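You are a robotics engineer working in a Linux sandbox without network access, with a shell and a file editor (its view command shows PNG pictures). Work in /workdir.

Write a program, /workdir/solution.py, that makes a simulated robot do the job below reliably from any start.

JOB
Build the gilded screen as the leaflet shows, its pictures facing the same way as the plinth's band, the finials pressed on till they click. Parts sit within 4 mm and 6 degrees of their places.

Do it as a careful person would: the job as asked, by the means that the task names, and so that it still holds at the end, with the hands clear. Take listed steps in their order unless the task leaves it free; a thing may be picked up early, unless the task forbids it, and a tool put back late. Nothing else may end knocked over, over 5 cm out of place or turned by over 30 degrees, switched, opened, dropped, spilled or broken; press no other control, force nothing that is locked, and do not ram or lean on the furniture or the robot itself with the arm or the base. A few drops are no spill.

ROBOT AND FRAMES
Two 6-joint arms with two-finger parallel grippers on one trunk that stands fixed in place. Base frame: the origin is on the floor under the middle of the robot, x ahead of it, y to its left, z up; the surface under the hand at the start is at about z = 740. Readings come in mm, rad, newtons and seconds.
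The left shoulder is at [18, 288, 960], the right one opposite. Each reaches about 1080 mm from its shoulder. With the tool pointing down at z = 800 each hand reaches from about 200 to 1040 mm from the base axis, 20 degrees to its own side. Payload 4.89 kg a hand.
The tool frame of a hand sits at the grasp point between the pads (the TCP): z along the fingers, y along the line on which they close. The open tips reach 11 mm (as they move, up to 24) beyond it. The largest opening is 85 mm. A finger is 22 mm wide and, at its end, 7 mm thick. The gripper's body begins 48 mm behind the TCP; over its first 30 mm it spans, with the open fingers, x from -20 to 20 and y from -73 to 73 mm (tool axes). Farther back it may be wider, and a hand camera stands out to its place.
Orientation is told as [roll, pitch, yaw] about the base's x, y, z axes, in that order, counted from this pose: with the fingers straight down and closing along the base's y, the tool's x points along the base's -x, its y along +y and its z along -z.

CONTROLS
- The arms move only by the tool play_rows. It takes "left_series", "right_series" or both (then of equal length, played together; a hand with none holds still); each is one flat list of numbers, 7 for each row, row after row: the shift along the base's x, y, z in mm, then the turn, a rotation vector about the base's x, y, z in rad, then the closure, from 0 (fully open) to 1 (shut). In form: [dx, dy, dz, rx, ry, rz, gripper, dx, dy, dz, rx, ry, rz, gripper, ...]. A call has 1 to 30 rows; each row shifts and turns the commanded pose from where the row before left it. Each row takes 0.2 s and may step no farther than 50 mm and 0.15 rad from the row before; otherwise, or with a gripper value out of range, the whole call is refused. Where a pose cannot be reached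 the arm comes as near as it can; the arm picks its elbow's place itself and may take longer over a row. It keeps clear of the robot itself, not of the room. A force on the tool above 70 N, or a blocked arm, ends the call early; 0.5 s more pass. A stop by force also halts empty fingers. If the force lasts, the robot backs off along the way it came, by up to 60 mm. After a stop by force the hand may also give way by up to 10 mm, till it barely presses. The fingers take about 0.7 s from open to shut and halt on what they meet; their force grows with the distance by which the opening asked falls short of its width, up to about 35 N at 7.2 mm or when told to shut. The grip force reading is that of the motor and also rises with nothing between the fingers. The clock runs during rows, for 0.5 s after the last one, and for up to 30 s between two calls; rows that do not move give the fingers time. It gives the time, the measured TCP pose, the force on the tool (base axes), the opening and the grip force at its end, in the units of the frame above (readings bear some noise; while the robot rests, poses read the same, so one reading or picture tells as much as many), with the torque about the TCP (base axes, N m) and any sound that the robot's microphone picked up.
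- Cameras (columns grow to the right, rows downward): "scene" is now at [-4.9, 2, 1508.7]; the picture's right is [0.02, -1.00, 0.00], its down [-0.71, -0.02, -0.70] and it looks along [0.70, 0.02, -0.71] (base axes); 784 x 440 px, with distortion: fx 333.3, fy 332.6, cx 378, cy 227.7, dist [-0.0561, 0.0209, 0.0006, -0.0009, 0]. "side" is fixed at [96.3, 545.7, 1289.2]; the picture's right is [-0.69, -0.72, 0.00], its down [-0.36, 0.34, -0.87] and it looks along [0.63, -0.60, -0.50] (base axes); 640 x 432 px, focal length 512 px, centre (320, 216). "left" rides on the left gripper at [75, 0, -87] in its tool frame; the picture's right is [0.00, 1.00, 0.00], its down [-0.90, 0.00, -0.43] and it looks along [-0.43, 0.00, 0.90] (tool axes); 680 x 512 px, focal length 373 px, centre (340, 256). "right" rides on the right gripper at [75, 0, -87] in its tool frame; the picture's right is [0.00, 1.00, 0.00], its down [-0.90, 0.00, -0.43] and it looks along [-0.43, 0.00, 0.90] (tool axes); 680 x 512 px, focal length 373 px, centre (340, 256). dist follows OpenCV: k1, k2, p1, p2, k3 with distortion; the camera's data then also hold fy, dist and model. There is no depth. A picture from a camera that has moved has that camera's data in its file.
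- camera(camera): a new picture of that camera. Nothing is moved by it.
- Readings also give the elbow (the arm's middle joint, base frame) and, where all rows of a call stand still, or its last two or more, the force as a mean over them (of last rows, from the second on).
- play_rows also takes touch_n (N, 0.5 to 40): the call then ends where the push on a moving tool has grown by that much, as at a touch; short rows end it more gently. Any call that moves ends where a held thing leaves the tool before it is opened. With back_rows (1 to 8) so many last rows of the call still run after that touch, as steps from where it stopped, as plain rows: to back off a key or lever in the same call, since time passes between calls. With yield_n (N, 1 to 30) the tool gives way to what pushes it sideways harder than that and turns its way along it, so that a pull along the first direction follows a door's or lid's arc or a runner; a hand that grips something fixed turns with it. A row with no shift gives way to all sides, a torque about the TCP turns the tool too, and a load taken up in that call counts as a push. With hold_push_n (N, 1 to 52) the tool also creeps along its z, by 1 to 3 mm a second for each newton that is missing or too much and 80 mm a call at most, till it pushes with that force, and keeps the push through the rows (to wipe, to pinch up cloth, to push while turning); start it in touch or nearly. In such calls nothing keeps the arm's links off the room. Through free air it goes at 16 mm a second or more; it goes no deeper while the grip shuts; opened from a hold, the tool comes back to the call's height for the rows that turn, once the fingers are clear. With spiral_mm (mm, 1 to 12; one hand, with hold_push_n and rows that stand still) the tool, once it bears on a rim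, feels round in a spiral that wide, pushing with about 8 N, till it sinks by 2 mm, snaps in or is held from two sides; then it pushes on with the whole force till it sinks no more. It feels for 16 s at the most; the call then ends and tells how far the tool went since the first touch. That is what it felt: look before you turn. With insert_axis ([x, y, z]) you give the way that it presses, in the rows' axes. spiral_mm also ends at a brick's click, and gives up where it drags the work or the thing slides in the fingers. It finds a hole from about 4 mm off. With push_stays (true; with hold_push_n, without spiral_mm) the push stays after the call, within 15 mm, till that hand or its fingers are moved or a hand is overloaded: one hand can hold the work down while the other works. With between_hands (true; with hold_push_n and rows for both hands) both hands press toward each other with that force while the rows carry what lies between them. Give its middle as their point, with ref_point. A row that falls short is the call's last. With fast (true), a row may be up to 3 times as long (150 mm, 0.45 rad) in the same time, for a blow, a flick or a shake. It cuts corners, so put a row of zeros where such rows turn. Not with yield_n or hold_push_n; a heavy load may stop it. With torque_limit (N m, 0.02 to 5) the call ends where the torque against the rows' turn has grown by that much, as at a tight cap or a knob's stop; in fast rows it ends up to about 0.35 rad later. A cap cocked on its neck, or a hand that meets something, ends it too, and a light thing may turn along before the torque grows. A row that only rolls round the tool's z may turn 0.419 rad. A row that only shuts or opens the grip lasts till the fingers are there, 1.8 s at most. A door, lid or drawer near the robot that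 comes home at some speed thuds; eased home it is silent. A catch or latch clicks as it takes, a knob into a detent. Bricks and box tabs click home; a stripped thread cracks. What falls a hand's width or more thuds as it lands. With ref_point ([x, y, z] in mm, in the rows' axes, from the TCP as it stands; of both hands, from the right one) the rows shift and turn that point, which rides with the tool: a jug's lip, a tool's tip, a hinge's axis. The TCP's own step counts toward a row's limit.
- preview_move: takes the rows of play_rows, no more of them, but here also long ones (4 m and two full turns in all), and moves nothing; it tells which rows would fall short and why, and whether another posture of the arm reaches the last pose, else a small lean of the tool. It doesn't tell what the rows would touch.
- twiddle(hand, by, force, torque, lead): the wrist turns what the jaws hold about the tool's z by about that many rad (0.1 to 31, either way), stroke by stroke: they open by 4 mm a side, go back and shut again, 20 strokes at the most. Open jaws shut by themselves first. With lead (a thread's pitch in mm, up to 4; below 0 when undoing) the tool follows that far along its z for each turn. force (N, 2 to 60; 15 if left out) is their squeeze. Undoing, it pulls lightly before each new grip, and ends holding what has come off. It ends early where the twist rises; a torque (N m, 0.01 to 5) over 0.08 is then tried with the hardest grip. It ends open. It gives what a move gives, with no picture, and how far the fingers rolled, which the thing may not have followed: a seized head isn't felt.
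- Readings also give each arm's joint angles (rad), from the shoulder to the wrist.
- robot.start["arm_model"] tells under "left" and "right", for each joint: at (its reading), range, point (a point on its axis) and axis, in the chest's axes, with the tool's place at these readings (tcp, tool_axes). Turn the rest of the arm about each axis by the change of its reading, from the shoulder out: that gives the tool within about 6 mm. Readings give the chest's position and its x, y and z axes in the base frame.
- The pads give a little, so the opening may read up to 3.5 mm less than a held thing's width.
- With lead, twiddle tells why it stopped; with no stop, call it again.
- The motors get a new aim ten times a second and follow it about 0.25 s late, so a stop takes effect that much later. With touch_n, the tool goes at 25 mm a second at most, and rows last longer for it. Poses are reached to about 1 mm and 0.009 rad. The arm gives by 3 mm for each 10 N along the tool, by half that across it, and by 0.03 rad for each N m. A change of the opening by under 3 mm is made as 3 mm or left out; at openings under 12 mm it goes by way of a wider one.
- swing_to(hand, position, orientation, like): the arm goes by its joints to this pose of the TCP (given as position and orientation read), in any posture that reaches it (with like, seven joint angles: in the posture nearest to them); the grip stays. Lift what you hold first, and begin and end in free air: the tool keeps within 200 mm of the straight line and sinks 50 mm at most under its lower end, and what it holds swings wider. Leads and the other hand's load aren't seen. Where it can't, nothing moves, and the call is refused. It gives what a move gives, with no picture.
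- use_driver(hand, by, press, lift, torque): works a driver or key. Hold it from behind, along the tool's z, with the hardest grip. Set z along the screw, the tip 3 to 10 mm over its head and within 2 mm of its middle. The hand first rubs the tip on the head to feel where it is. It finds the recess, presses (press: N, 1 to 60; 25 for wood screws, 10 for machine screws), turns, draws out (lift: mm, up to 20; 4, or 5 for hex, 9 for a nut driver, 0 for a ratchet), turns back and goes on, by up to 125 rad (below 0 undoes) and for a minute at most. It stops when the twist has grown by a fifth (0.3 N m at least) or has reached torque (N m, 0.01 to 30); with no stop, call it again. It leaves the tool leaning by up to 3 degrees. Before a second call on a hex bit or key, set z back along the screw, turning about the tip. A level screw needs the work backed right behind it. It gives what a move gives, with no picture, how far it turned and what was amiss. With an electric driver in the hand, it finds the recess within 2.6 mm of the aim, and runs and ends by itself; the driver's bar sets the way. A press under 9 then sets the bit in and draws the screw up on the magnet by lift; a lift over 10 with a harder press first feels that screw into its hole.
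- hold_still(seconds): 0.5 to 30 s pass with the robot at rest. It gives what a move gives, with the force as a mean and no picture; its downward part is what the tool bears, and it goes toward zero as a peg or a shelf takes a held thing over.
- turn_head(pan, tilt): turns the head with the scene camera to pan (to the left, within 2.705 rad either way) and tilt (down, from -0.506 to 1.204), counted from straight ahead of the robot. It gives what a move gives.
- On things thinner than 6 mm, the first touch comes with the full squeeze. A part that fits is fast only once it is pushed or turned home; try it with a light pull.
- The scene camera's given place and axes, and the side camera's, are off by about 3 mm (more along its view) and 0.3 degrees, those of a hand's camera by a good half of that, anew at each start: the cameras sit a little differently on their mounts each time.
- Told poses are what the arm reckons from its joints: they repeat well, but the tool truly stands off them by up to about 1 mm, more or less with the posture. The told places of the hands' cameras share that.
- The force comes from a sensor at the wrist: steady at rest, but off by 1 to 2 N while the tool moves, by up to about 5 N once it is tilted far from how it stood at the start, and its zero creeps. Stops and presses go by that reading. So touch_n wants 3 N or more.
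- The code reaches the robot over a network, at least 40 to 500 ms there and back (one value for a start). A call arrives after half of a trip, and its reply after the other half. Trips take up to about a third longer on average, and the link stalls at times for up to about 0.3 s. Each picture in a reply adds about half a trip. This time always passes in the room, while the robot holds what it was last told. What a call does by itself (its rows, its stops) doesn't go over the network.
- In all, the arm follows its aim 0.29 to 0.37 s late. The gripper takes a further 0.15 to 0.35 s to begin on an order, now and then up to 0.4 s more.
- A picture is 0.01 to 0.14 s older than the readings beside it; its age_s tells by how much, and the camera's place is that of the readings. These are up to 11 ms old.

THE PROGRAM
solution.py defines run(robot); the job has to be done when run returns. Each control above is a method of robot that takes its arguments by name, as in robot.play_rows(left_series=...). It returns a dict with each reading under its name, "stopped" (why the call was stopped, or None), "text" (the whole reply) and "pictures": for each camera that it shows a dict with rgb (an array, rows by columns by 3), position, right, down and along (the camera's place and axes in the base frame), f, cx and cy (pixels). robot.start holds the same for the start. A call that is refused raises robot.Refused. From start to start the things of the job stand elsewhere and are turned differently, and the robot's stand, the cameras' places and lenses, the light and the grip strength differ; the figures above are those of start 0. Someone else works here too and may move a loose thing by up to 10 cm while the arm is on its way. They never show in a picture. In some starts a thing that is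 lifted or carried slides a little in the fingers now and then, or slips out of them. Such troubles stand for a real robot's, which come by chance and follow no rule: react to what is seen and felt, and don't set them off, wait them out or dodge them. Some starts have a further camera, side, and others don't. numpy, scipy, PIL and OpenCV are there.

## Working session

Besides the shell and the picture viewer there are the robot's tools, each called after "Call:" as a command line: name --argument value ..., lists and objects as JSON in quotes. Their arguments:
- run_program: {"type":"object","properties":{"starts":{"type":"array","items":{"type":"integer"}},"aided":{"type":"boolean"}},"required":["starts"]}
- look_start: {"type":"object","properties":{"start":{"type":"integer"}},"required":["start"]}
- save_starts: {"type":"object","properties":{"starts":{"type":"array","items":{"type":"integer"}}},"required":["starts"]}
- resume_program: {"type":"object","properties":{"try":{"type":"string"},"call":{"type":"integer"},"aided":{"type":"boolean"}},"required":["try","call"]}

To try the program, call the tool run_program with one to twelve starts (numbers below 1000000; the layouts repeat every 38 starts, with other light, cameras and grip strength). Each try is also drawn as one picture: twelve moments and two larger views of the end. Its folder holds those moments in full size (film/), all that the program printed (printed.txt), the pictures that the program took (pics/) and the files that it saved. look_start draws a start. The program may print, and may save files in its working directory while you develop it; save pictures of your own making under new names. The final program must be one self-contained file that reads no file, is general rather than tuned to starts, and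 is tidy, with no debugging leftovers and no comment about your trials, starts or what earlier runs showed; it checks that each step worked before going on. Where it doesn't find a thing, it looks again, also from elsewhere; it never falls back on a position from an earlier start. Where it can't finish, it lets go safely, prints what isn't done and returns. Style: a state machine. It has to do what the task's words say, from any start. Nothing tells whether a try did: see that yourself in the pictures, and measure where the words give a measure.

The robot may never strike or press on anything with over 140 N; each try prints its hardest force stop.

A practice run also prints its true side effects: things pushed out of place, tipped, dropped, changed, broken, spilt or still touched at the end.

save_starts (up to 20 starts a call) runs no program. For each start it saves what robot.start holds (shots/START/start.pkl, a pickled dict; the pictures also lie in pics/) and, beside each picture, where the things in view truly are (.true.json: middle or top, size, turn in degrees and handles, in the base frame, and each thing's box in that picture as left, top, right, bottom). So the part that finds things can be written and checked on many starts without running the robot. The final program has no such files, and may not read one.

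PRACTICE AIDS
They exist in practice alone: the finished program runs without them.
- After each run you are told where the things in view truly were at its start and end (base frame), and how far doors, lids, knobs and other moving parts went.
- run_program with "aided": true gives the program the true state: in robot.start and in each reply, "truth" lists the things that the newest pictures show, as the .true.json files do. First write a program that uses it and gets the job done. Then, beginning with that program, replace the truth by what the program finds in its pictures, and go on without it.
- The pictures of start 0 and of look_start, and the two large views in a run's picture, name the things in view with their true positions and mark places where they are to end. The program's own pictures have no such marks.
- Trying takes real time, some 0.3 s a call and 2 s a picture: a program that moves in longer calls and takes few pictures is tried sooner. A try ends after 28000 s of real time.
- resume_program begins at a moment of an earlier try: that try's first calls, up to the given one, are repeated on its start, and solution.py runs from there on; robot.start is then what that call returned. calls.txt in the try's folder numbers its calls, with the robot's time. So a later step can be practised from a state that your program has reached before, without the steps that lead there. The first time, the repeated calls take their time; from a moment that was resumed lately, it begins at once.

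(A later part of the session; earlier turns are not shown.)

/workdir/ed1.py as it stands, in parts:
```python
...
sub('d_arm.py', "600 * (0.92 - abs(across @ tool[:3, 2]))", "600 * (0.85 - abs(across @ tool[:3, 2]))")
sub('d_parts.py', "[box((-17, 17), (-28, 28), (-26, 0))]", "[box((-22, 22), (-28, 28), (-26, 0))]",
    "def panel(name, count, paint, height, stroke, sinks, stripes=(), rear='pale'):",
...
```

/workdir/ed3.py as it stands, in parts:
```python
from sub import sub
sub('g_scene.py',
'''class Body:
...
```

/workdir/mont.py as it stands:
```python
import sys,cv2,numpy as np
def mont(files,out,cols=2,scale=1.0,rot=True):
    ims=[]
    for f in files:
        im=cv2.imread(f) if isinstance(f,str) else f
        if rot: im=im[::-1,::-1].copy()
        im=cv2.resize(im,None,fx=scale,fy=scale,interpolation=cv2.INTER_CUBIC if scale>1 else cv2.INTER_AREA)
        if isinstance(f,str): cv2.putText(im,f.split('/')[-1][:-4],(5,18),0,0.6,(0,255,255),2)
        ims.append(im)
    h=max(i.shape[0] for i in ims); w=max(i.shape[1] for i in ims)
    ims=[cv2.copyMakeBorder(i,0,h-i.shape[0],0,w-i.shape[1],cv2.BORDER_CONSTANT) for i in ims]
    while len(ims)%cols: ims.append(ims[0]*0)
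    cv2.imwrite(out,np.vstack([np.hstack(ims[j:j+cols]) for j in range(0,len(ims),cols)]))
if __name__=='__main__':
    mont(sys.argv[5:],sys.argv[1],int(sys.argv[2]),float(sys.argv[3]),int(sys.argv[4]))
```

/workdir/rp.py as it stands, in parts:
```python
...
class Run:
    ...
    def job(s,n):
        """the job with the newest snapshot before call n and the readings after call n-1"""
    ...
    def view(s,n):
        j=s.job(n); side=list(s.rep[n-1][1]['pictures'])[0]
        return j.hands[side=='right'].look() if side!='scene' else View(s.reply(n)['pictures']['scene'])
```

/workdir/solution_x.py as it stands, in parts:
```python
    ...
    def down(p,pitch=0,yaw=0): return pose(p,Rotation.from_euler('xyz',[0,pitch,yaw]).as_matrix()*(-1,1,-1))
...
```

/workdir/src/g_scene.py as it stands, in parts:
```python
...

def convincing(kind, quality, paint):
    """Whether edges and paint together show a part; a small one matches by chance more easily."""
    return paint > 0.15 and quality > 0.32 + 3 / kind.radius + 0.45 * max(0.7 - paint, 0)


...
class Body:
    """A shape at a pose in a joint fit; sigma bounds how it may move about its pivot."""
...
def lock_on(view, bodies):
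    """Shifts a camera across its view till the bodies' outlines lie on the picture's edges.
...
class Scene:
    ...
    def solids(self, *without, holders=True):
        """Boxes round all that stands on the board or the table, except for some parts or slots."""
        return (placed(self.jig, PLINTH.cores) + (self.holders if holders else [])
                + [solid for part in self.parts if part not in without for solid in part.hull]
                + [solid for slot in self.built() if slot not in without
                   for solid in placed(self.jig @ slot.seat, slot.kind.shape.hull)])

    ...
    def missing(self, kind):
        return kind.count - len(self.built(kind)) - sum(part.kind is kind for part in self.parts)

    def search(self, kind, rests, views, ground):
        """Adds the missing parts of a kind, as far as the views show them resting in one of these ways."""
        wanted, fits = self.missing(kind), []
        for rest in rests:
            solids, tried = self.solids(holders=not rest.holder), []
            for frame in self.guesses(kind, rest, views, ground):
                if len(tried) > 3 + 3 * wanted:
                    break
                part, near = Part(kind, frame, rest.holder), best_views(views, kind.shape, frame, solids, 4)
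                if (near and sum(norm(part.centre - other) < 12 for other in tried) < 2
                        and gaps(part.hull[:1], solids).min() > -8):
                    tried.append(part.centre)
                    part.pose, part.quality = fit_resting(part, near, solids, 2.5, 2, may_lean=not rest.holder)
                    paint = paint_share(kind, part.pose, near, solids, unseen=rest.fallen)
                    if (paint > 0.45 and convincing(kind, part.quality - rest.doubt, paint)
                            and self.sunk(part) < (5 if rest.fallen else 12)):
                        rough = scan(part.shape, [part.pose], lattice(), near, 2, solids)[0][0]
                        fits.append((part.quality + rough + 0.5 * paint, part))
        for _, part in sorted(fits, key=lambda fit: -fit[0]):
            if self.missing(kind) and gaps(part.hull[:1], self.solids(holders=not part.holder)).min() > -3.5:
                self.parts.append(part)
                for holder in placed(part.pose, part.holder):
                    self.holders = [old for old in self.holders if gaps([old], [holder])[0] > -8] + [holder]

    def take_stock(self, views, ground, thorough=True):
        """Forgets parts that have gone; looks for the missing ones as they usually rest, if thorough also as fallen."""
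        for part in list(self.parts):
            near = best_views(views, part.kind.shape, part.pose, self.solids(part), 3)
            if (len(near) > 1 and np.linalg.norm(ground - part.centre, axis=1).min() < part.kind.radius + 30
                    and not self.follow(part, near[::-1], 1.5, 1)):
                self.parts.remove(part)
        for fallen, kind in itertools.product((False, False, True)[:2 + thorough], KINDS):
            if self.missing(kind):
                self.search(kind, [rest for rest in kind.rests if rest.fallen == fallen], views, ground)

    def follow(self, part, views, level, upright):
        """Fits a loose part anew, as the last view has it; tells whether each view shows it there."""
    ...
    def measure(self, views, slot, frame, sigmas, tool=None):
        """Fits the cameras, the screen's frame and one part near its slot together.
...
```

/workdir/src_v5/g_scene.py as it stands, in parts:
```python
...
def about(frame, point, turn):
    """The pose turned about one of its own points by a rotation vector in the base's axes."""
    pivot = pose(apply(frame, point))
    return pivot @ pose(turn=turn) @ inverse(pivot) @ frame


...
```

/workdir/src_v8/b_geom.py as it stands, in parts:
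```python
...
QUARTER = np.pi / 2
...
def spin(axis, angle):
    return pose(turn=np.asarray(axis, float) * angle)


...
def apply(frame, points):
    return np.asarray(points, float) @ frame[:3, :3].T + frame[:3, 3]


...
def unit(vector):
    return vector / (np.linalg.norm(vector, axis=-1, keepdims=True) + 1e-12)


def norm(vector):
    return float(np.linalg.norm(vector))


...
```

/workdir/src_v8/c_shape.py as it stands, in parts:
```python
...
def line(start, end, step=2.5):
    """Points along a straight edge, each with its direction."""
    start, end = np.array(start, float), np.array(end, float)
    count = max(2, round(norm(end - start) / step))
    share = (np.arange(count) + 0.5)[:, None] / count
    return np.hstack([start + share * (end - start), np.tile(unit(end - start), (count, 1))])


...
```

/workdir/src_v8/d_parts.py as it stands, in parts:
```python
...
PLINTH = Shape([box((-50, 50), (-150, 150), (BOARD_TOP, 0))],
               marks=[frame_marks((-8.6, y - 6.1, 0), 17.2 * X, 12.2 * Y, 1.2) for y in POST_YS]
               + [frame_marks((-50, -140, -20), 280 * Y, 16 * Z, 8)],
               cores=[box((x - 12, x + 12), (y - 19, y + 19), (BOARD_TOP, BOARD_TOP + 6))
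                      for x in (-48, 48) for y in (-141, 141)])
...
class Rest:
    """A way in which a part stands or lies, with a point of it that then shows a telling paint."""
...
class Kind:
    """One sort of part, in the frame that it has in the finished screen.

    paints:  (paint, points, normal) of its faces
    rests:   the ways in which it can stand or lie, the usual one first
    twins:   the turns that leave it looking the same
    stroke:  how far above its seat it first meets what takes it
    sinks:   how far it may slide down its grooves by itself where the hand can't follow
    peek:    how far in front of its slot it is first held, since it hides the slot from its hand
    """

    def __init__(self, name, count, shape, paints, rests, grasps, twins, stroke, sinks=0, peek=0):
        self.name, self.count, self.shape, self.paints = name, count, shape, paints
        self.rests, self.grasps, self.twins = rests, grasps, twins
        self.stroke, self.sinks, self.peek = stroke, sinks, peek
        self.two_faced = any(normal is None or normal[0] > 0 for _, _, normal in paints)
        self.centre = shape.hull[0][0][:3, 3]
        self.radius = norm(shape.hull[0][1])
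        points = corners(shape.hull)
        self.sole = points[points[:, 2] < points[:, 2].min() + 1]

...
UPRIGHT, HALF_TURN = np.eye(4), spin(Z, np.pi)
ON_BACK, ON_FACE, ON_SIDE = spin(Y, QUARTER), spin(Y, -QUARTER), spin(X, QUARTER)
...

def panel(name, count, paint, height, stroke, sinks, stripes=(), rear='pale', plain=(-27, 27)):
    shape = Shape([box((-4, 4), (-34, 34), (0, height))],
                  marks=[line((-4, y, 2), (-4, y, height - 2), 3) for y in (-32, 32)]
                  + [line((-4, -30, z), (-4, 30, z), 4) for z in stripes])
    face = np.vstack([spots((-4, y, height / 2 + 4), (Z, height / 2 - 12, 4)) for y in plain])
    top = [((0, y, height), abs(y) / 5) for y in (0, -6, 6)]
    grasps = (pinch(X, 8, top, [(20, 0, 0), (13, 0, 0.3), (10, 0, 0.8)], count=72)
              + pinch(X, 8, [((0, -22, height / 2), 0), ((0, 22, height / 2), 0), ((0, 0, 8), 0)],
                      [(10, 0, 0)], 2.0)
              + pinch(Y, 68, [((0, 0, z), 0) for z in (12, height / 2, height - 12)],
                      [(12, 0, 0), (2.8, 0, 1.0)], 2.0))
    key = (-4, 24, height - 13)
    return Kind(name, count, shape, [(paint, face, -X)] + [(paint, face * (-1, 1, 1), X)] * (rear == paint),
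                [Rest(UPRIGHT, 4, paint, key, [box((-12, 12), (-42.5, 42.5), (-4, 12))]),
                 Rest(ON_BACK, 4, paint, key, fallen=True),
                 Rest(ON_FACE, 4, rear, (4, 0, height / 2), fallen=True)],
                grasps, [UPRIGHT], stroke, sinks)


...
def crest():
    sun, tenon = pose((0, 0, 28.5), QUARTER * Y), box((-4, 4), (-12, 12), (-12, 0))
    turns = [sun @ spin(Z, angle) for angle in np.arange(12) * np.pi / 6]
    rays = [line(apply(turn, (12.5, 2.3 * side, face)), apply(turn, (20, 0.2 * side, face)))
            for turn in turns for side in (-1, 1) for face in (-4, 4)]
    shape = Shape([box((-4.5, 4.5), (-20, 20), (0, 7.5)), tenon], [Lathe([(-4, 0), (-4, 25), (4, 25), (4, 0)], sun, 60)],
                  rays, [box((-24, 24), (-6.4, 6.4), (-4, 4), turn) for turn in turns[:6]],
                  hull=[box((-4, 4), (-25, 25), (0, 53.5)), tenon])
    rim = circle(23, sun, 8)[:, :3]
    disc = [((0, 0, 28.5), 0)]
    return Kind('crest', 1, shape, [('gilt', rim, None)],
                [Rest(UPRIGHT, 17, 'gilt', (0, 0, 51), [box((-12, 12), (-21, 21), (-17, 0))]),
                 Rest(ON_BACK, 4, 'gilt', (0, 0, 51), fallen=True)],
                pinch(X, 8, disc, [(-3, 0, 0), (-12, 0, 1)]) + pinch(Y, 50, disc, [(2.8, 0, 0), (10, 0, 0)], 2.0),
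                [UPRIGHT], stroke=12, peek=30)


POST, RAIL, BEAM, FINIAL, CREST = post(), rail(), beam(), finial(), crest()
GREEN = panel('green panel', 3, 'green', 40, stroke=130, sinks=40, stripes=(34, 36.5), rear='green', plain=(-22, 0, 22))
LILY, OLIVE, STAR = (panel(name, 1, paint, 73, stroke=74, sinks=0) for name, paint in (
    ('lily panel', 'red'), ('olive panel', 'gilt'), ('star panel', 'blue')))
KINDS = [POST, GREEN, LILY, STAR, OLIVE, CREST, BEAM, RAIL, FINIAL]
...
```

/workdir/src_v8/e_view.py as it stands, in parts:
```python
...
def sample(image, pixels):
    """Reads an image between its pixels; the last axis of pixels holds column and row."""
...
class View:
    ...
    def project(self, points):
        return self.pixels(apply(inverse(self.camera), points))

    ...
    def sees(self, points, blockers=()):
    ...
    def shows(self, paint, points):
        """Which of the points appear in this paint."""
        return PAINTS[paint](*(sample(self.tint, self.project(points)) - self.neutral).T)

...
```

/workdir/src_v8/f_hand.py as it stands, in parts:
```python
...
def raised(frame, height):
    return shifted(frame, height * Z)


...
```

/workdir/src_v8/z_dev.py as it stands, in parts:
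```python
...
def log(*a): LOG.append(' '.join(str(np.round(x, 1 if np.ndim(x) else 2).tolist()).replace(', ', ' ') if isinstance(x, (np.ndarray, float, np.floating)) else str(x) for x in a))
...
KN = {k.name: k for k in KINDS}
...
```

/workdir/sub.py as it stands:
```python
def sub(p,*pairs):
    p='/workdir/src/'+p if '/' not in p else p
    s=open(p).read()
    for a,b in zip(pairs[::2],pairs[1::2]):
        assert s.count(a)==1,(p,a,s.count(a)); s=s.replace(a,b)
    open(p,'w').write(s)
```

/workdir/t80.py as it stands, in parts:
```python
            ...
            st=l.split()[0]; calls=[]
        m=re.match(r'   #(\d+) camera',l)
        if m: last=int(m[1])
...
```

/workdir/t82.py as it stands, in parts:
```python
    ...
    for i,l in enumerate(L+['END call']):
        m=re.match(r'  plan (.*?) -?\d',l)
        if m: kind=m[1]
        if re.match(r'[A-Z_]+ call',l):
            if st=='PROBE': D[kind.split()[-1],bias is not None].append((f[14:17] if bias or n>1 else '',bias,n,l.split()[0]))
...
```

```bash
cd /workdir && cat t77.py; grep -v "^   #\|  paint\|PRINT While\|follow\|  search" runs/027_start182/log.txt | tail -22 | cut -c1-175; grep -v "^   #\|  paint\|PRINT While\|follow\|  search" runs/027_start179/log.txt | grep -A70 "DROP star" | cut -c1-150; cat > t83.py <<'EOF'
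"""t83.py RUN x y z first last : crops round a true point (base) in all pictures of these calls"""
from rp import *
r=Run(sys.argv[1]); p=np.array(list(map(float,sys.argv[2:5]))); out=[]
for n in sorted(r.files):
    if int(sys.argv[5])<=n<=int(sys.argv[6]):
        v=r.view(n)
        if v.sees(p[None])[0]:
            u=v.project(p[None])[0]; d=norm(p-v.eye); h=float(sys.argv[7]) if len(sys.argv)>7 else 60
            s=h*v.focal[0]/d; M=np.float32([[160/s,0,160-u[0]*160/s],[0,160/s,160-u[1]*160/s]])
            im=cv2.warpAffine((np.power(v.rgb[:,:,::-1]/255.,.7)*255).astype(np.uint8),M,(320,320),flags=cv2.INTER_CUBIC); cv2.putText(im,str(n),(3,16),0,.6,(0,255,255),2); out.append((d,im))
mont([im for d,im in sorted(out,key=lambda e:e[0])[:4]],sys.argv[8] if len(sys.argv)>8 else 'v/o.png',4,1,False)
EOF
export OMP_NUM_THREADS=1; python t83.py 027_start171 590 14 775 936 948 60 v/a.png; python t83.py 027_start173 602 -144 775 664 700 60 v/b.png; python t83.py 027_start175 713 -318 756 309 321 60 v/c.png;  python t83.py 027_start182 735 118 763 187 244 110 v/d.png; python mont.py v/o.png 1 1 0 v/a.png v/b.png v/c.png v/d.png
```

```text
"""t77.py RUN kind x y call... : search for a lost part in these pictures"""
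from rp import *
r=Run(sys.argv[1]); kind=KN[sys.argv[2]]; mid=np.array([float(sys.argv[3]),float(sys.argv[4]),0]); calls=list(map(int,sys.argv[5:]))
j=r.job(calls[-1]+3); s=j.scene; views=[r.view(c) for c in calls]
print('missing',s.missing(kind),[apply(inverse(s.jig),p.centre).round() for p in s.parts if p.kind is kind])
LOG.clear(); t=time.time(); s.take_stock(views,s.ground(mid,(170,170))); print(time.time()-t); print('\n'.join(l for l in LOG if 'search' in l))
for p in s.parts:
    if p.kind is kind: print(rel(s.jig,p.pose),p.quality)
GRASP call 279 t 702.9 real 1239
CARRY call 283 t 714.0 real 1254
ALIGN call 285 t 723.0 real 1272
  measure 2 q 0.64 off [0.1 0.8 32.7 -0.5 -0.4 -0.1] moved [-0.3 0.6 0.5 -0.4 -0.3 -0.4] anchor [0.0 0.0] jig [663.5 53.1 782.6 -0.0] 1s
  measure 2 q 0.64 off [0.2 -0.6 23.9 0.2 0.1 -0.2] moved [0.1 -0.5 0.0 0.1 -0.1 -0.0] anchor [0.0 0.0] jig [663.3 52.8 782.6 -0.0] 1s
PROBE call 291 t 733.2 real 1292
  BIAS post [-3.0 0.0 0.0]
INSERT call 305 t 765.0 real 1352
RELEASE call 306 t 769.5 real 1364
CHECK call 308 t 776.0 real 1372
  measure 2 q 0.6 off [-0.1 -0.3 0.3 -0.1 -0.0 0.1] moved [-0.0 -0.5 0.4 -0.1 -0.0 0.1] anchor [-0.0 -0.0] jig [663.4 52.6 782.6 -0.0] 1s
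CHOOSE call 310 t 776.0 real 1378
SURVEY call 310 t 776.0 real 1395
CHOOSE call 354 t 884.1 real 1642
SURVEY call 354 t 884.1 real 1660
CHOOSE call 395 t 993.3 real 1881
SURVEY call 395 t 993.3 real 1902
CHOOSE call 436 t 1104.7 real 2094
SURVEY call 436 t 1104.7 real 2106
CHOOSE call 478 t 1221.4 real 2323
FINISH call 478 t 1221.4 real 2332
  PRINT Not done: post, green panel, green panel, green panel, rail, rail, rail, star panel, olive panel, lily panel, beam, finial, finial, finial, finial, crest.
  DROP star panel [56.4 -179.9 142.7]
  TROUBLE the star panel slipped out of the right hand
RECOVER call 451 t 1174.1 real 2232
  PRINT Looking for the star panel again.
SEARCH call 453 t 1180.7 real 2238
CHOOSE call 466 t 1218.1 real 2309
  plan star panel -82.0 cost 1.27 sink 0 from [57.6 -264.7 2.3] [('right', 8, 30, [0.0, 1.1, 77.0], [0.0, -0.26, -0.97])]
APPROACH call 466 t 1218.1 real 2310
GRASP call 472 t 1237.0 real 2335
CARRY call 476 t 1248.7 real 2351
ALIGN call 481 t 1265.1 real 2378
  measure 2 q 0.53 off [-1.1 -0.4 83.8 0.1 1.1 -0.2] moved [-1.2 0.5 -1.6 0.2 1.0 -0.3] anchor [-0.3 0.1] jig [614.1 -44.2 782.2 -0.0] 1s
  measure 2 q 0.57 off [0.6 -0.2 77.9 -0.3 -1.0 -0.0] moved [0.7 0.1 0.3 0.0 -0.6 0.1] anchor [-0.4 0.0] jig [614.3 -43.8 782.2 -0.0] 1s
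PROBE call 487 t 1273.9 real 2395
  BIAS star panel [-3.0 -1.0 0.0]
INSERT call 489 t 1279.5 real 2403
  TROUBLE the star panel stuck on its way down
RECOVER call 491 t 1283.1 real 2415
SET_DOWN call 492 t 1285.2 real 2421
  PRINT Looking for the star panel again.
SEARCH call 499 t 1311.9 real 2467
CHOOSE call 511 t 1348.0 real 2523
  plan star panel -82.0 cost 1.22 sink 0 from [-103.7 280.4 1.1] [('right', 8, 30, [0.0, -1.1, 77.0], [0.0, 0.26, -0.97])]
APPROACH call 511 t 1348.0 real 2525
GRASP call 519 t 1373.8 real 2552
CARRY call 523 t 1385.4 real 2566
ALIGN call 527 t 1399.1 real 2593
  measure 2 q 0.53 off [-0.1 0.9 90.9 -0.1 0.9 -2.2] moved [1.0 1.3 5.9 0.1 0.6 -1.9] anchor [0.4 0.2] jig [614.7 -43.8 782.2 0.2] 2s
  measure 2 q 0.53 off [1.8 -0.1 78.0 -0.4 -1.0 -0.9] moved [1.4 -0.7 0.1 -0.3 -0.9 -0.7] anchor [0.1 0.4] jig [614.4 -44.1 782.2 0.2] 2s
REPLAN call 532 t 1404.2 real 2614
  plan star panel -82.0 cost 2.31 sink 0 from [-102.4 280.5 2.6] [('right', 8.0, None, [-2.1, -2.1, 70.9], [-0.02, 0.26, -0.96])]
CARRY call 532 t 1404.2 real 2614
ALIGN call 534 t 1411.3 real 2622
  measure 2 q 0.49 off [0.3 -0.4 84.7 0.4 -0.1 -0.1] moved [-0.2 0.5 -0.5 0.2 -0.0 -0.1] anchor [-0.2 0.3] jig [614.2 -43.8 782.2 0.1] 2s
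  measure 2 q 0.5 off [0.0 -0.2 77.5 -0.7 -0.6 0.0] moved [0.2 -0.5 0.3 -0.5 0.1 0.1] anchor [-0.1 0.3] jig [613.9 -44.0 782.2 0.1] 2s
PROBE call 539 t 1416.0 real 2637
  TROUBLE the star panel did not go in
RECOVER call 583 t 1500.2 real 2793
REPLAN call 584 t 1501.9 real 2797
  plan star panel -82.0 cost 2.41 sink 0 from [-102.3 280.3 2.6] [('right', 8.0, None, [-2.2, -2.4, 71.1], [-0.01, 0.27, -0.96])]
CARRY call 584 t 1501.9 real 2797
ALIGN call 586 t 1505.7 real 2806
  measure 2 q 0.48 off [-0.9 -0.1 85.2 0.1 -0.1 -0.0] moved [-0.1 0.3 -0.6 0.3 -0.1 -0.0] anchor [0.3 -0.0] jig [614.3 -44.1 782.2 0.1] 2s
  measure 2 q 0.5 off [0.9 0.3 78.5 0.3 -0.0 -0.1] moved [-0.1 0.1 0.5 0.2 0.1 -0.1] anchor [-0.3 -0.1] jig [614.2 -44.1 782.2 0.1] 1s
PROBE call 594 t 1517.8 real 2831
  TROUBLE the star panel did not go in
RECOVER call 638 t 1603.3 real 3007
SET_DOWN call 639 t 1605.0 real 3009
  PRINT Looking for the star panel again.
SEARCH call 644 t 1621.1 real 3027
CHOOSE call 658 t 1662.3 real 3084
  plan star panel -82.0 cost 1.23 sink 0 from [-127.9 -238.4 2.1] [('left', 8, 30, [0.0, -0.7, 77.1], [0.0, 0.17, -0.98])]
APPROACH call 658 t 1662.3 real 3086
GRASP call 663 t 1680.2 real 3107
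CARRY call 667 t 1692.2 real 3120
ALIGN call 671 t 1705.4 real 3148
  measure 2 q 0.46 off [1.3 -0.4 86.5 0.2 -0.1 0.6] moved [-0.5 1.0 0.1 0.1 0.2 0.4] anchor [-0.0 0.1] jig [613.0 -42.3 782.2 0.2] 2s
  measure 2 q 0.53 off [-1.1 1.9 76.9 -0.2 -0.8 0.0] moved [-0.0 1.7 -1.9 0.2 -0.2 0.0] anchor [0.3 0.2] jig [613.7 -42.8 782.2 0.2] 2s
  measure 2 q 0.5 off [0.1 0.3 77.8 -0.2 -0.1 0.2] moved [-0.3 0.3 0.3 0.1 0.2 0.1] anchor [0.3 0.2] jig [613.5 -42.6 782.2 0.2] 2s
PROBE call 679 t 1715.3 real 3185
INSERT call 683 t 1729.7 real 3211
  TROUBLE the star panel stuck on its way down
RECOVER call 685 t 1733.5 real 3224
REPLAN call 686 t 1735.8 real 3232
  plan star panel -82.0 cost 1.17 sink 0 from [-128.3 -238.9 2.5] [('left', 8.0, None, [0.6, -3.3, 78.6], [0.0, 0.17, -0.99])]
CARRY call 686 t 1735.8 real 3232
ALIGN call 688 t 1739.2 real 3239
  measure 2 q 0.37 off [-0.6 0.6 86.1 -0.3 -0.1 -0.1] moved [0.1 -0.1 0.0 -0.5 -0.0 -0.3] anchor [0.5 -0.0] jig [613.4 -42.6 782.2 0.2] 2s
  TROUBLE the star panel is not to be seen in the fingers
RECOVER call 690 t 1739.2 real 3245
SET_DOWN call 691 t 1743.9 real 3250
```

View /workdir/v/o.png

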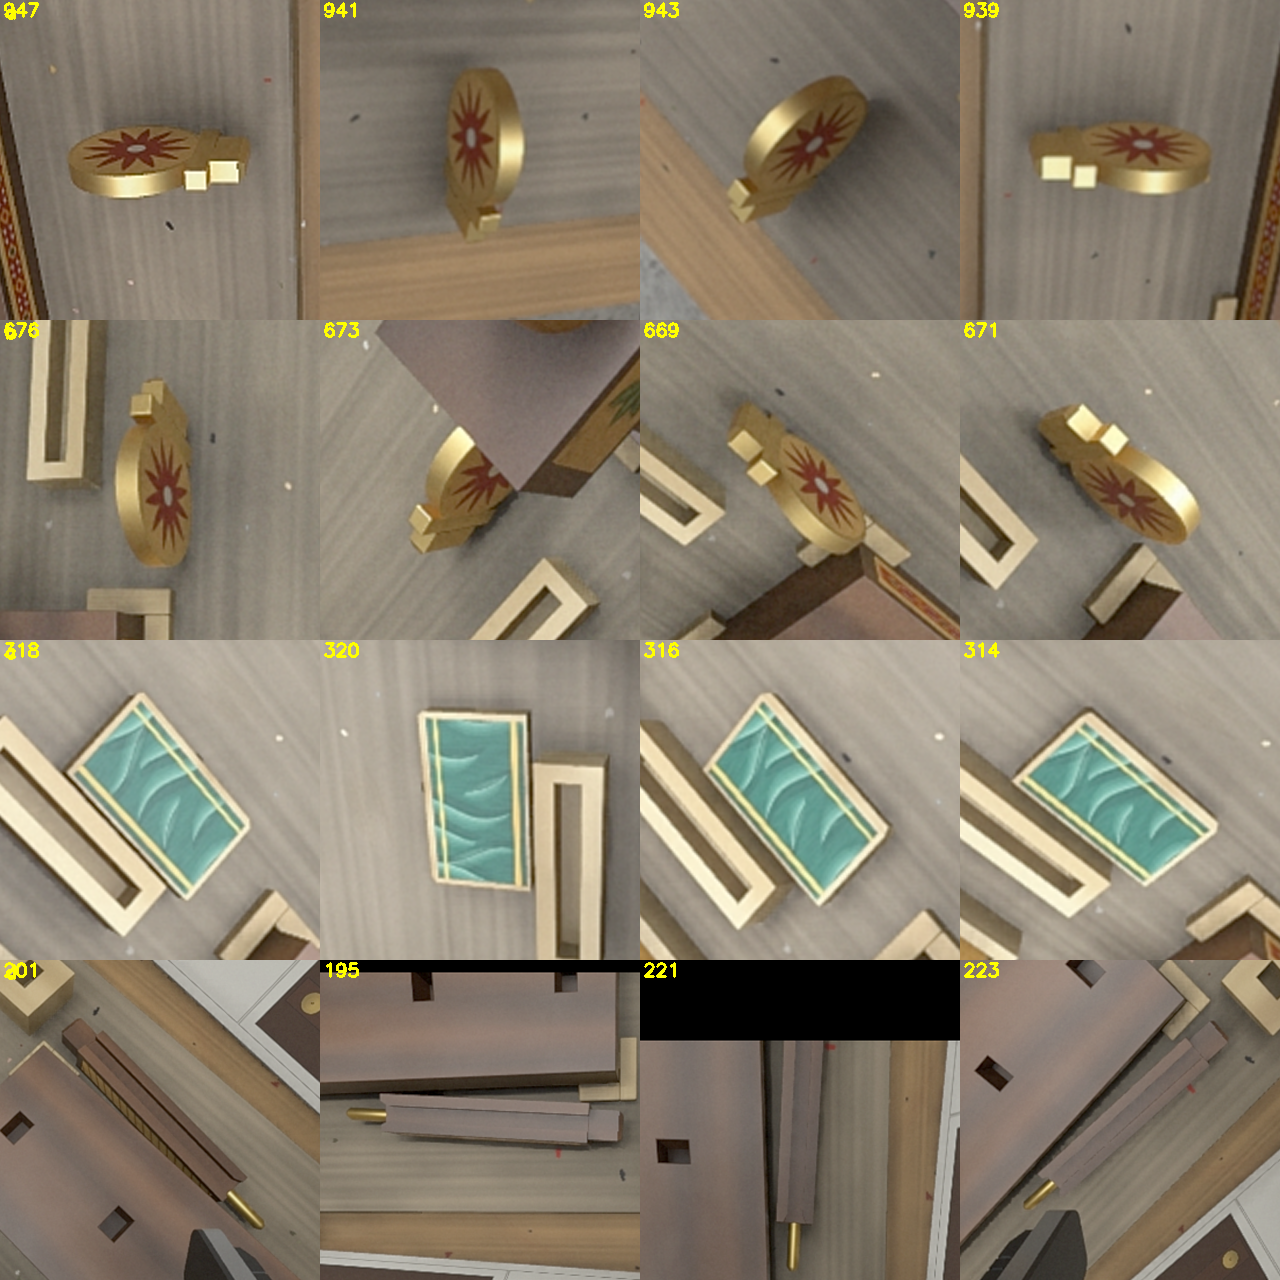

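```bash
cd /workdir && export OMP_NUM_THREADS=1 && cat > t84.py <<'EOF'
from rp import *
import re
ims=[]
for name in ('027_start170','027_start178','027_start181','027_start179'):
    r=Run(name); L=open(r.dir+'/log.txt').read(); n=max(r.files)
    if name.endswith('179'): 
        im=cv2.imread(r.dir+'/film.png'); print(im.shape); continue
    j=r.job(n); v=r.view(n); s=j.scene
    lock_on(v,[Body(PLINTH,s.jig,[],[1e-4]*6)]+[Body(POST.shape,s.jig@o.seat,[],[1e-4]*6) for o in s.steps[0]])
    yy,zz=np.meshgrid(np.arange(130,-130,-.25),np.arange(135,-5,-.25)); P=apply(s.jig,np.c_[np.full(yy.size,-4),yy.ravel(),zz.ravel()])
    im=sample(v.rgb[:,:,::-1].astype(np.float32),v.project(P)).reshape(yy.shape+(3,)); im=(np.power(im/255.,.7)*255).astype(np.uint8)
    for z in range(56,130,10): cv2.line(im,(0,(135-z)*4),(12,(135-z)*4),(0,255,255)); cv2.putText(im,str(z-56),(14,(135-z)*4+4),0,.4,(0,255,255))
    ims.append(im[:340])
cv2.imwrite('v/o.png',np.vstack(ims))
EOF
python t84.py
```

```text
(1000, 1280, 3)
```

View /workdir/v/o.png

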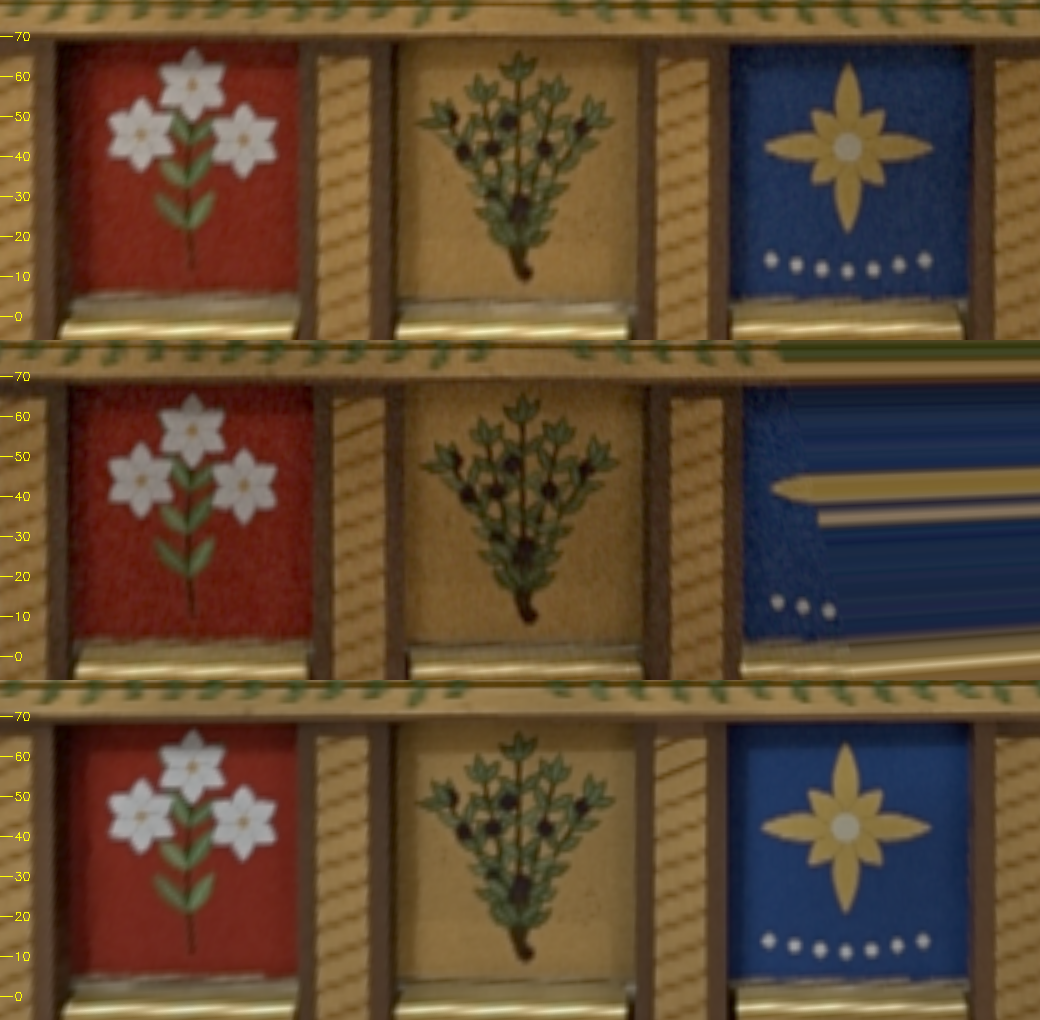

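```bash
cd /workdir && cat > ed4.py <<'EOF'
from sub import sub
sub('d_parts.py',
'''    peek:    how far in front of its slot it is first held, since it hides the slot from its hand
    """

    def __init__(self, name, count, shape, paints, rests, grasps, twins, stroke, sinks=0, peek=0):''',
'''    peek:    how far in front of its slot it is first held, since it hides the slot from its hand
    motif:   points that its picture covers, and leaves bare when it is upside down
    """

    def __init__(self, name, count, shape, paints, rests, grasps, twins, stroke, sinks=0, peek=0, motif=()):''',
'''        self.stroke, self.sinks, self.peek = stroke, sinks, peek
''','''        self.stroke, self.sinks, self.peek, self.motif = stroke, sinks, peek, motif
''',
'''def panel(name, count, paint, height, stroke, sinks, stripes=(), rear='pale', plain=(-27, 27)):''',
'''def panel(name, count, paint, height, stroke, sinks, stripes=(), rear='pale', plain=(-27, 27), motif=()):''',
'''                 Rest(ON_BACK, 4, paint, key, fallen=True),
                 Rest(ON_FACE, 4, rear, (4, 0, height / 2), fallen=True)],
                grasps, [UPRIGHT], stroke, sinks)''',
'''                 Rest(UPRIGHT, 0, paint, key, fallen=True), Rest(ON_BACK, 4, paint, key, fallen=True),
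                 Rest(ON_FACE, 4, rear, (4, 0, height / 2), fallen=True)],
                grasps, [UPRIGHT], stroke, sinks, motif=[(-4, side * y, z) for y, z in motif for side in (-1, 1)])''',
'''                 Rest(ON_BACK, 4, 'gilt', (0, 0, 51), fallen=True)],''',
'''                 Rest(UPRIGHT, 12, 'gilt', (0, 0, 51), fallen=True), Rest(ON_BACK, 4, 'gilt', (0, 0, 51), fallen=True),
                 Rest(spin(X, -1.382), 19.6, 'gilt', (0, -22, 32.5), fallen=True)],''',
'''LILY, OLIVE, STAR = (panel(name, 1, paint, 73, stroke=74, sinks=0) for name, paint in (
    ('lily panel', 'red'), ('olive panel', 'gilt'), ('star panel', 'blue')))''',
'''LILY, OLIVE, STAR = (panel(name, 1, paint, 73, stroke=74, sinks=0, motif=motif) for name, paint, motif in (
    ('lily panel', 'red', [(13, 44), (17, 45), (13, 48), (13, 41), (3.5, 56), (3.5, 60)]),
    ('olive panel', 'gilt', [(19, 49), (16, 47), (14, 42), (9.5, 56), (9, 52), (12, 38)]),
    ('star panel', 'blue', [(10, 42), (13, 42), (15, 42), (6, 48), (0.5, 55), (0.5, 58)])))''')
sub('g_scene.py',
'''def convincing(kind, quality, paint):''',
'''def right_way_up(kind, frame, views, solids):
    """The pose of a picture panel, turned in its plane if the views clearly show its motif that way."""
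    def match(turned):
        right = seen = 0
        for view, (bare, upend) in itertools.product(views, enumerate((0 * X, np.pi * frame[:3, 0]))):
            points = apply(about(turned, kind.centre, upend), kind.motif)
            points = points[view.sees(points, solids) & (unit(points - view.eye) @ frame[:3, 0] > 0.3)]
            if len(points):
                right, seen = right + (view.shows(kind.paints[0][0], points) == bare).sum(), seen + len(points)
        return right / (seen + 4) + 0.15 * (turned is frame)

    turns = [about(frame, kind.centre, quarters * QUARTER * frame[:3, 0]) for quarters in (1, 2, 3)]
    return max([frame] + turns, key=match) if kind.motif else frame


def convincing(kind, quality, paint):''',
'''                        fits.append((part.quality + rough + 0.5 * paint, part))''',
'''                        fits.append((part.quality + rough + 0.5 * paint - rest.doubt, part))''',
'''        for fallen, kind in itertools.product((False, False, True)[:2 + thorough], KINDS):
            if self.missing(kind):
                self.search(kind, [rest for rest in kind.rests if rest.fallen == fallen], views, ground)''',
'''        for kind in KINDS * 2:
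            if self.missing(kind):
                self.search(kind, [rest for rest in kind.rests if thorough or not rest.fallen], views, ground)''')
EOF
python ed4.py; export OMP_NUM_THREADS=1; cat > t85.py <<'EOF'
"""motif scores in approach/align/check pictures"""
from rp import *
import re
def scores(kind, frame, views, solids):
    def match(turned):
        right = seen = 0
        for view, (bare, upend) in itertools.product(views, enumerate((0 * X, np.pi * frame[:3, 0]))):
            points = apply(about(turned, kind.centre, upend), kind.motif)
            points = points[view.sees(points, solids) & (unit(points - view.eye) @ frame[:3, 0] > 0.3)]
            if len(points):
                right, seen = right + (view.shows(kind.paints[0][0], points) == bare).sum(), seen + len(points)
        return f'{right}/{seen}'
    return ' '.join(match(about(frame, kind.centre, q * QUARTER * frame[:3, 0])) for q in range(4))
for name in sys.argv[1:]:
    r=Run(name); L=open(r.dir+'/log.txt').read().split('\n'); st=''; kind=None; calls=[]; first=True
    for l in L:
        if re.match(r'[A-Z_]+ call',l):
            if kind is not None and kind.motif and calls:
                j=r.job(calls[0]); sc=j.scene
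                try:
                  if st=='APPROACH':
                    part=[p for p in sc.parts if p.kind is kind][0]; vs=[r.view(n) for n in calls]; ok=sc.follow(part,vs,1.5,1.5)
                    print(name[-3:],kind.name[:4],'appr',scores(kind,part.pose,vs,sc.solids(part)),end=' | ')
                  if st=='ALIGN':
                    slot=[s for s in sc.steps[3] if s.kind is kind][0]; vs=[r.view(n) for n in calls[:2]]
                    f,_,q=sc.measure(vs,slot,raised(sc.jig@slot.seat,86),[[1,1,3,.02,.02,.02]])
                    print('align',round(q,2),scores(kind,f,vs,sc.solids(slot)))
                except Exception as e: print('exc',repr(e)[:50])
            st=l.split()[0]; calls=[]
        m=re.match(r'  plan (.*?) -?\d',l)
        if m: kind=KN[m[1]]
        m=re.match(r'   #(\d+) camera',l)
        if m: calls.append(int(m[1]))
EOF
timeout 570 python t85.py 027_start179 027_start170 027_start171 027_start172 027_start173 027_start174 027_start177 027_start178 027_start180 027_start181 023_start146 023_start160
```

```text
179 lily appr 24/24 9/24 0/24 15/24 | align 0.66 20/20 10/22 0/20 12/22
179 oliv appr 15/24 13/24 9/24 11/24 | align 0.67 15/22 11/23 7/22 12/23
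179 star appr 24/24 13/24 0/24 11/24 | 179 star appr 7/20 24/24 13/20 0/24 | align 0.53 20/22 15/24 2/22 9/24
179 star appr 14/24 14/24 10/24 10/24 | align 0.56 4/19 12/19 15/19 7/19
align 0.49 4/19 12/19 15/19 7/19
align 0.49 4/19 12/19 15/19 7/19
179 star appr 13/24 19/24 11/24 5/24 | align 0.51 15/20 19/24 5/20 5/24
align 0.45 14/20 19/23 6/20 4/23
179 star appr 17/24 20/24 7/24 4/24 | align 0.51 4/18 12/19 14/18 7/19
align 0.49 3/18 11/19 15/18 8/19
170 lily appr 23/24 10/24 1/24 14/24 | 170 lily appr 23/24 11/24 1/24 13/24 | align 0.61 20/20 10/22 0/20 12/22
170 oliv appr 13/24 13/24 11/24 11/24 | align 0.64 15/23 11/24 8/23 13/24
170 star appr 24/24 11/24 0/24 13/24 | align 0.74 20/20 12/24 0/20 12/24
171 lily appr 24/24 8/24 0/24 16/24 | align 0.75 20/20 10/24 0/20 14/24
171 oliv appr 15/24 12/24 9/24 12/24 | align 0.66 15/24 12/24 9/24 12/24
171 star appr 24/24 12/24 0/24 12/24 | align 0.7 20/20 12/24 0/20 12/24
172 lily appr 24/24 8/24 0/24 16/24 | align 0.69 19/20 9/24 1/20 15/24
172 oliv appr 15/24 12/24 9/24 12/24 | align 0.66 8/21 16/23 13/21 7/23
172 star appr 24/24 11/24 0/24 13/24 | align 0.72 20/20 10/21 0/20 11/21
173 lily appr 23/24 10/24 1/24 14/24 | align 0.79 20/20 9/24 0/20 15/24
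173 oliv appr 15/24 13/24 9/24 11/24 | align 0.75 15/24 12/24 9/24 12/24
align 0.78 15/24 11/24 9/24 13/24
173 star appr 24/24 13/24 0/24 11/24 | align 0.67 20/20 12/23 0/20 11/23
174 lily appr 24/24 8/24 0/24 16/24 | align 0.76 20/20 10/24 0/20 14/24
174 oliv appr 14/24 12/24 10/24 12/24 | align 0.6 15/22 12/24 7/22 12/24
174 star appr 24/24 12/24 0/24 12/24 | align 0.79 20/20 11/23 0/20 12/23
177 lily appr 24/24 9/24 0/24 15/24 | align 0.71 19/20 10/24 1/20 14/24
177 oliv appr 15/24 13/24 9/24 11/24 | align 0.62 15/21 11/22 6/21 11/22
177 star appr 24/24 12/24 0/24 12/24 | align 0.66 19/20 15/23 1/20 8/23
178 lily appr 23/24 10/24 1/24 14/24 | align 0.75 20/20 10/24 0/20 14/24
178 oliv appr 15/24 13/24 9/24 11/24 | align 0.63 15/24 12/24 9/24 12/24
align 0.65 15/24 12/24 9/24 12/24
178 star appr 24/24 12/24 0/24 12/24 | 178 star appr 24/24 12/24 0/24 12/24 | align 0.7 20/20 12/24 0/20 12/24
180 lily appr 24/24 10/24 0/24 14/24 | align 0.65 19/20 10/24 1/20 14/24
180 oliv appr 15/24 13/24 9/24 11/24 | align 0.67 15/23 12/23 8/23 11/23
180 star appr 24/24 12/24 0/24 12/24 | align 0.7 19/20 12/24 1/20 12/24
181 lily appr 24/24 9/24 0/24 15/24 | align 0.7 20/20 10/23 0/20 13/23
181 oliv appr 15/24 13/24 9/24 11/24 | 181 star appr 24/24 12/24 0/24 12/24 | align 0.75 20/20 11/23 0/20 12/23
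181 oliv appr 31/48 23/48 17/48 25/48 | align 0.67 15/23 11/22 8/23 11/22
146 lily appr 24/24 9/24 0/24 15/24 | align 0.62 19/20 9/23 1/20 14/23
146 oliv appr 15/24 12/24 9/24 12/24 | align 0.61 15/21 10/22 6/21 12/22
146 star appr 24/24 12/24 0/24 12/24 | align 0.68 20/20 12/23 0/20 11/23
160 lily appr 23/24 10/24 1/24 14/24 | align 0.74 20/20 10/24 0/20 14/24
160 oliv appr 15/24 11/24 9/24 13/24 | align 0.66 15/23 11/23 8/23 12/23
160 star appr 24/24 12/24 0/24 12/24 | align 0.69 20/20 12/24 0/20 12/24
```

```bash
cd /workdir && cat > ed5.py <<'EOF'
from sub import sub
import re
s=open('src/g_scene.py').read(); a=s.index('def right_way_up'); b=s.index('def convincing')
s=s[:a]+'''def motif_share(kind, frame, views, solids):
    """How far the views agree that a panel's motif lies as this pose has it, and not upside down."""
    right = seen = 0
    marks = [apply(about(frame, kind.centre, turn * frame[:3, 0]), kind.motif) for turn in (0, np.pi)]
    for view in views:
        plain, covered, bare = (sample(view.tint, view.project(points))[view.sees(points, solids)]
                                for points in [apply(frame, kind.paints[0][1])] + marks)
        if len(plain) > 5 and unit(frame[:3, 3] - view.eye) @ frame[:3, 0] > 0.3:
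            covered, bare = (np.linalg.norm(tints - np.median(plain, 0), axis=1) > 0.25 for tints in (covered, bare))
            right, seen = right + covered.sum() + (~bare).sum(), seen + len(covered) + len(bare)
    return right / (seen + 4)


def right_way_up(kind, frame, views, solids):
    """The pose of a part; that of a picture panel is turned in its plane if the views clearly show it so."""
    if not kind.motif:
        return frame
    turns = [about(frame, kind.centre, quarters * QUARTER * frame[:3, 0]) for quarters in range(4)]
    shares = [motif_share(kind, turned, views, solids) for turned in turns]
    return turns[np.argmax(shares)] if max(shares) > max(shares[0] + 0.25, 0.65) else frame


'''+s[b:]
open('src/g_scene.py','w').write(s)
s=open('t85.py').read(); a=s.index('def scores'); b=s.index('for name in')
s=s[:a]+'''def scores(kind, frame, views, solids):
    return ' '.join('%.2f'%motif_share(kind,about(frame, kind.centre, q * QUARTER * frame[:3, 0]),views,solids) for q in range(4))
'''+s[b:]
open('t85.py','w').write(s)
EOF
python ed5.py; export OMP_NUM_THREADS=1; (timeout 570 python t85.py 027_start179 027_start170 027_start171 027_start172 027_start173  027_start174 > /tmp/a.txt &  timeout 570 python t85.py 027_start177 027_start178 027_start180 027_start181 023_start146 023_start160 > /tmp/b.txt; wait); cat /tmp/a.txt; grep oliv /tmp/b.txt
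```

```text
179 lily appr 0.82 0.43 0.04 0.43 | align 0.66 0.79 0.42 0.04 0.42
179 oliv appr 0.79 0.46 0.07 0.39 | align 0.67 0.77 0.44 0.08 0.41
179 star appr 0.86 0.43 0.00 0.43 | 179 star appr 0.38 0.82 0.46 0.04 | align 0.53 0.81 0.46 0.04 0.39
179 star appr 0.57 0.75 0.29 0.11 | align 0.56 0.30 0.48 0.57 0.35
align 0.49 0.30 0.48 0.57 0.35
align 0.49 0.30 0.48 0.61 0.35
179 star appr 0.64 0.71 0.21 0.14 | align 0.51 0.67 0.71 0.17 0.18
align 0.45 0.67 0.70 0.17 0.15
179 star appr 0.71 0.71 0.14 0.14 | align 0.51 0.23 0.48 0.59 0.35
align 0.49 0.23 0.48 0.64 0.35
170 lily appr 0.82 0.39 0.04 0.46 | 170 lily appr 0.82 0.39 0.04 0.46 | align 0.61 0.79 0.42 0.04 0.42
170 oliv appr 0.79 0.43 0.07 0.43 | align 0.64 0.78 0.50 0.07 0.43
170 star appr 0.86 0.43 0.00 0.43 | align 0.74 0.83 0.46 0.00 0.39
171 lily appr 0.82 0.32 0.04 0.54 | align 0.75 0.79 0.39 0.04 0.46
171 oliv appr 0.79 0.43 0.07 0.43 | align 0.66 0.79 0.50 0.07 0.36
171 star appr 0.86 0.43 0.00 0.43 | align 0.7 0.83 0.50 0.00 0.36
172 lily appr 0.82 0.32 0.04 0.54 | align 0.69 0.79 0.39 0.04 0.46
172 oliv appr 0.79 0.43 0.07 0.43 | align 0.66 0.76 0.48 0.08 0.37
172 star appr 0.82 0.43 0.04 0.43 | align 0.72 0.83 0.44 0.00 0.40
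173 lily appr 0.82 0.39 0.04 0.46 | align 0.79 0.79 0.39 0.04 0.46
173 oliv appr 0.79 0.43 0.07 0.43 | align 0.75 0.79 0.46 0.07 0.39
align 0.78 0.79 0.46 0.07 0.39
173 star appr 0.86 0.43 0.00 0.43 | align 0.67 0.83 0.41 0.00 0.44
174 lily appr 0.82 0.32 0.04 0.54 | align 0.76 0.79 0.39 0.04 0.46
174 oliv appr 0.79 0.50 0.07 0.36 | align 0.6 0.77 0.46 0.08 0.39
174 star appr 0.86 0.43 0.00 0.43 | align 0.79 0.83 0.44 0.00 0.41
177 oliv appr 0.79 0.46 0.07 0.39 | align 0.62 0.76 0.42 0.08 0.42
178 oliv appr 0.79 0.43 0.07 0.43 | align 0.63 0.79 0.46 0.07 0.36
180 oliv appr 0.79 0.46 0.07 0.39 | align 0.67 0.78 0.48 0.07 0.41
181 oliv appr 0.79 0.43 0.07 0.43 | 181 star appr 0.82 0.43 0.04 0.43 | align 0.75 0.83 0.44 0.00 0.41
181 oliv appr 0.75 0.44 0.13 0.48 | align 0.67 0.78 0.46 0.07 0.38
146 oliv appr 0.79 0.46 0.07 0.39 | align 0.61 0.76 0.46 0.08 0.42
160 oliv appr 0.79 0.46 0.07 0.39 | align 0.66 0.78 0.44 0.07 0.41
```

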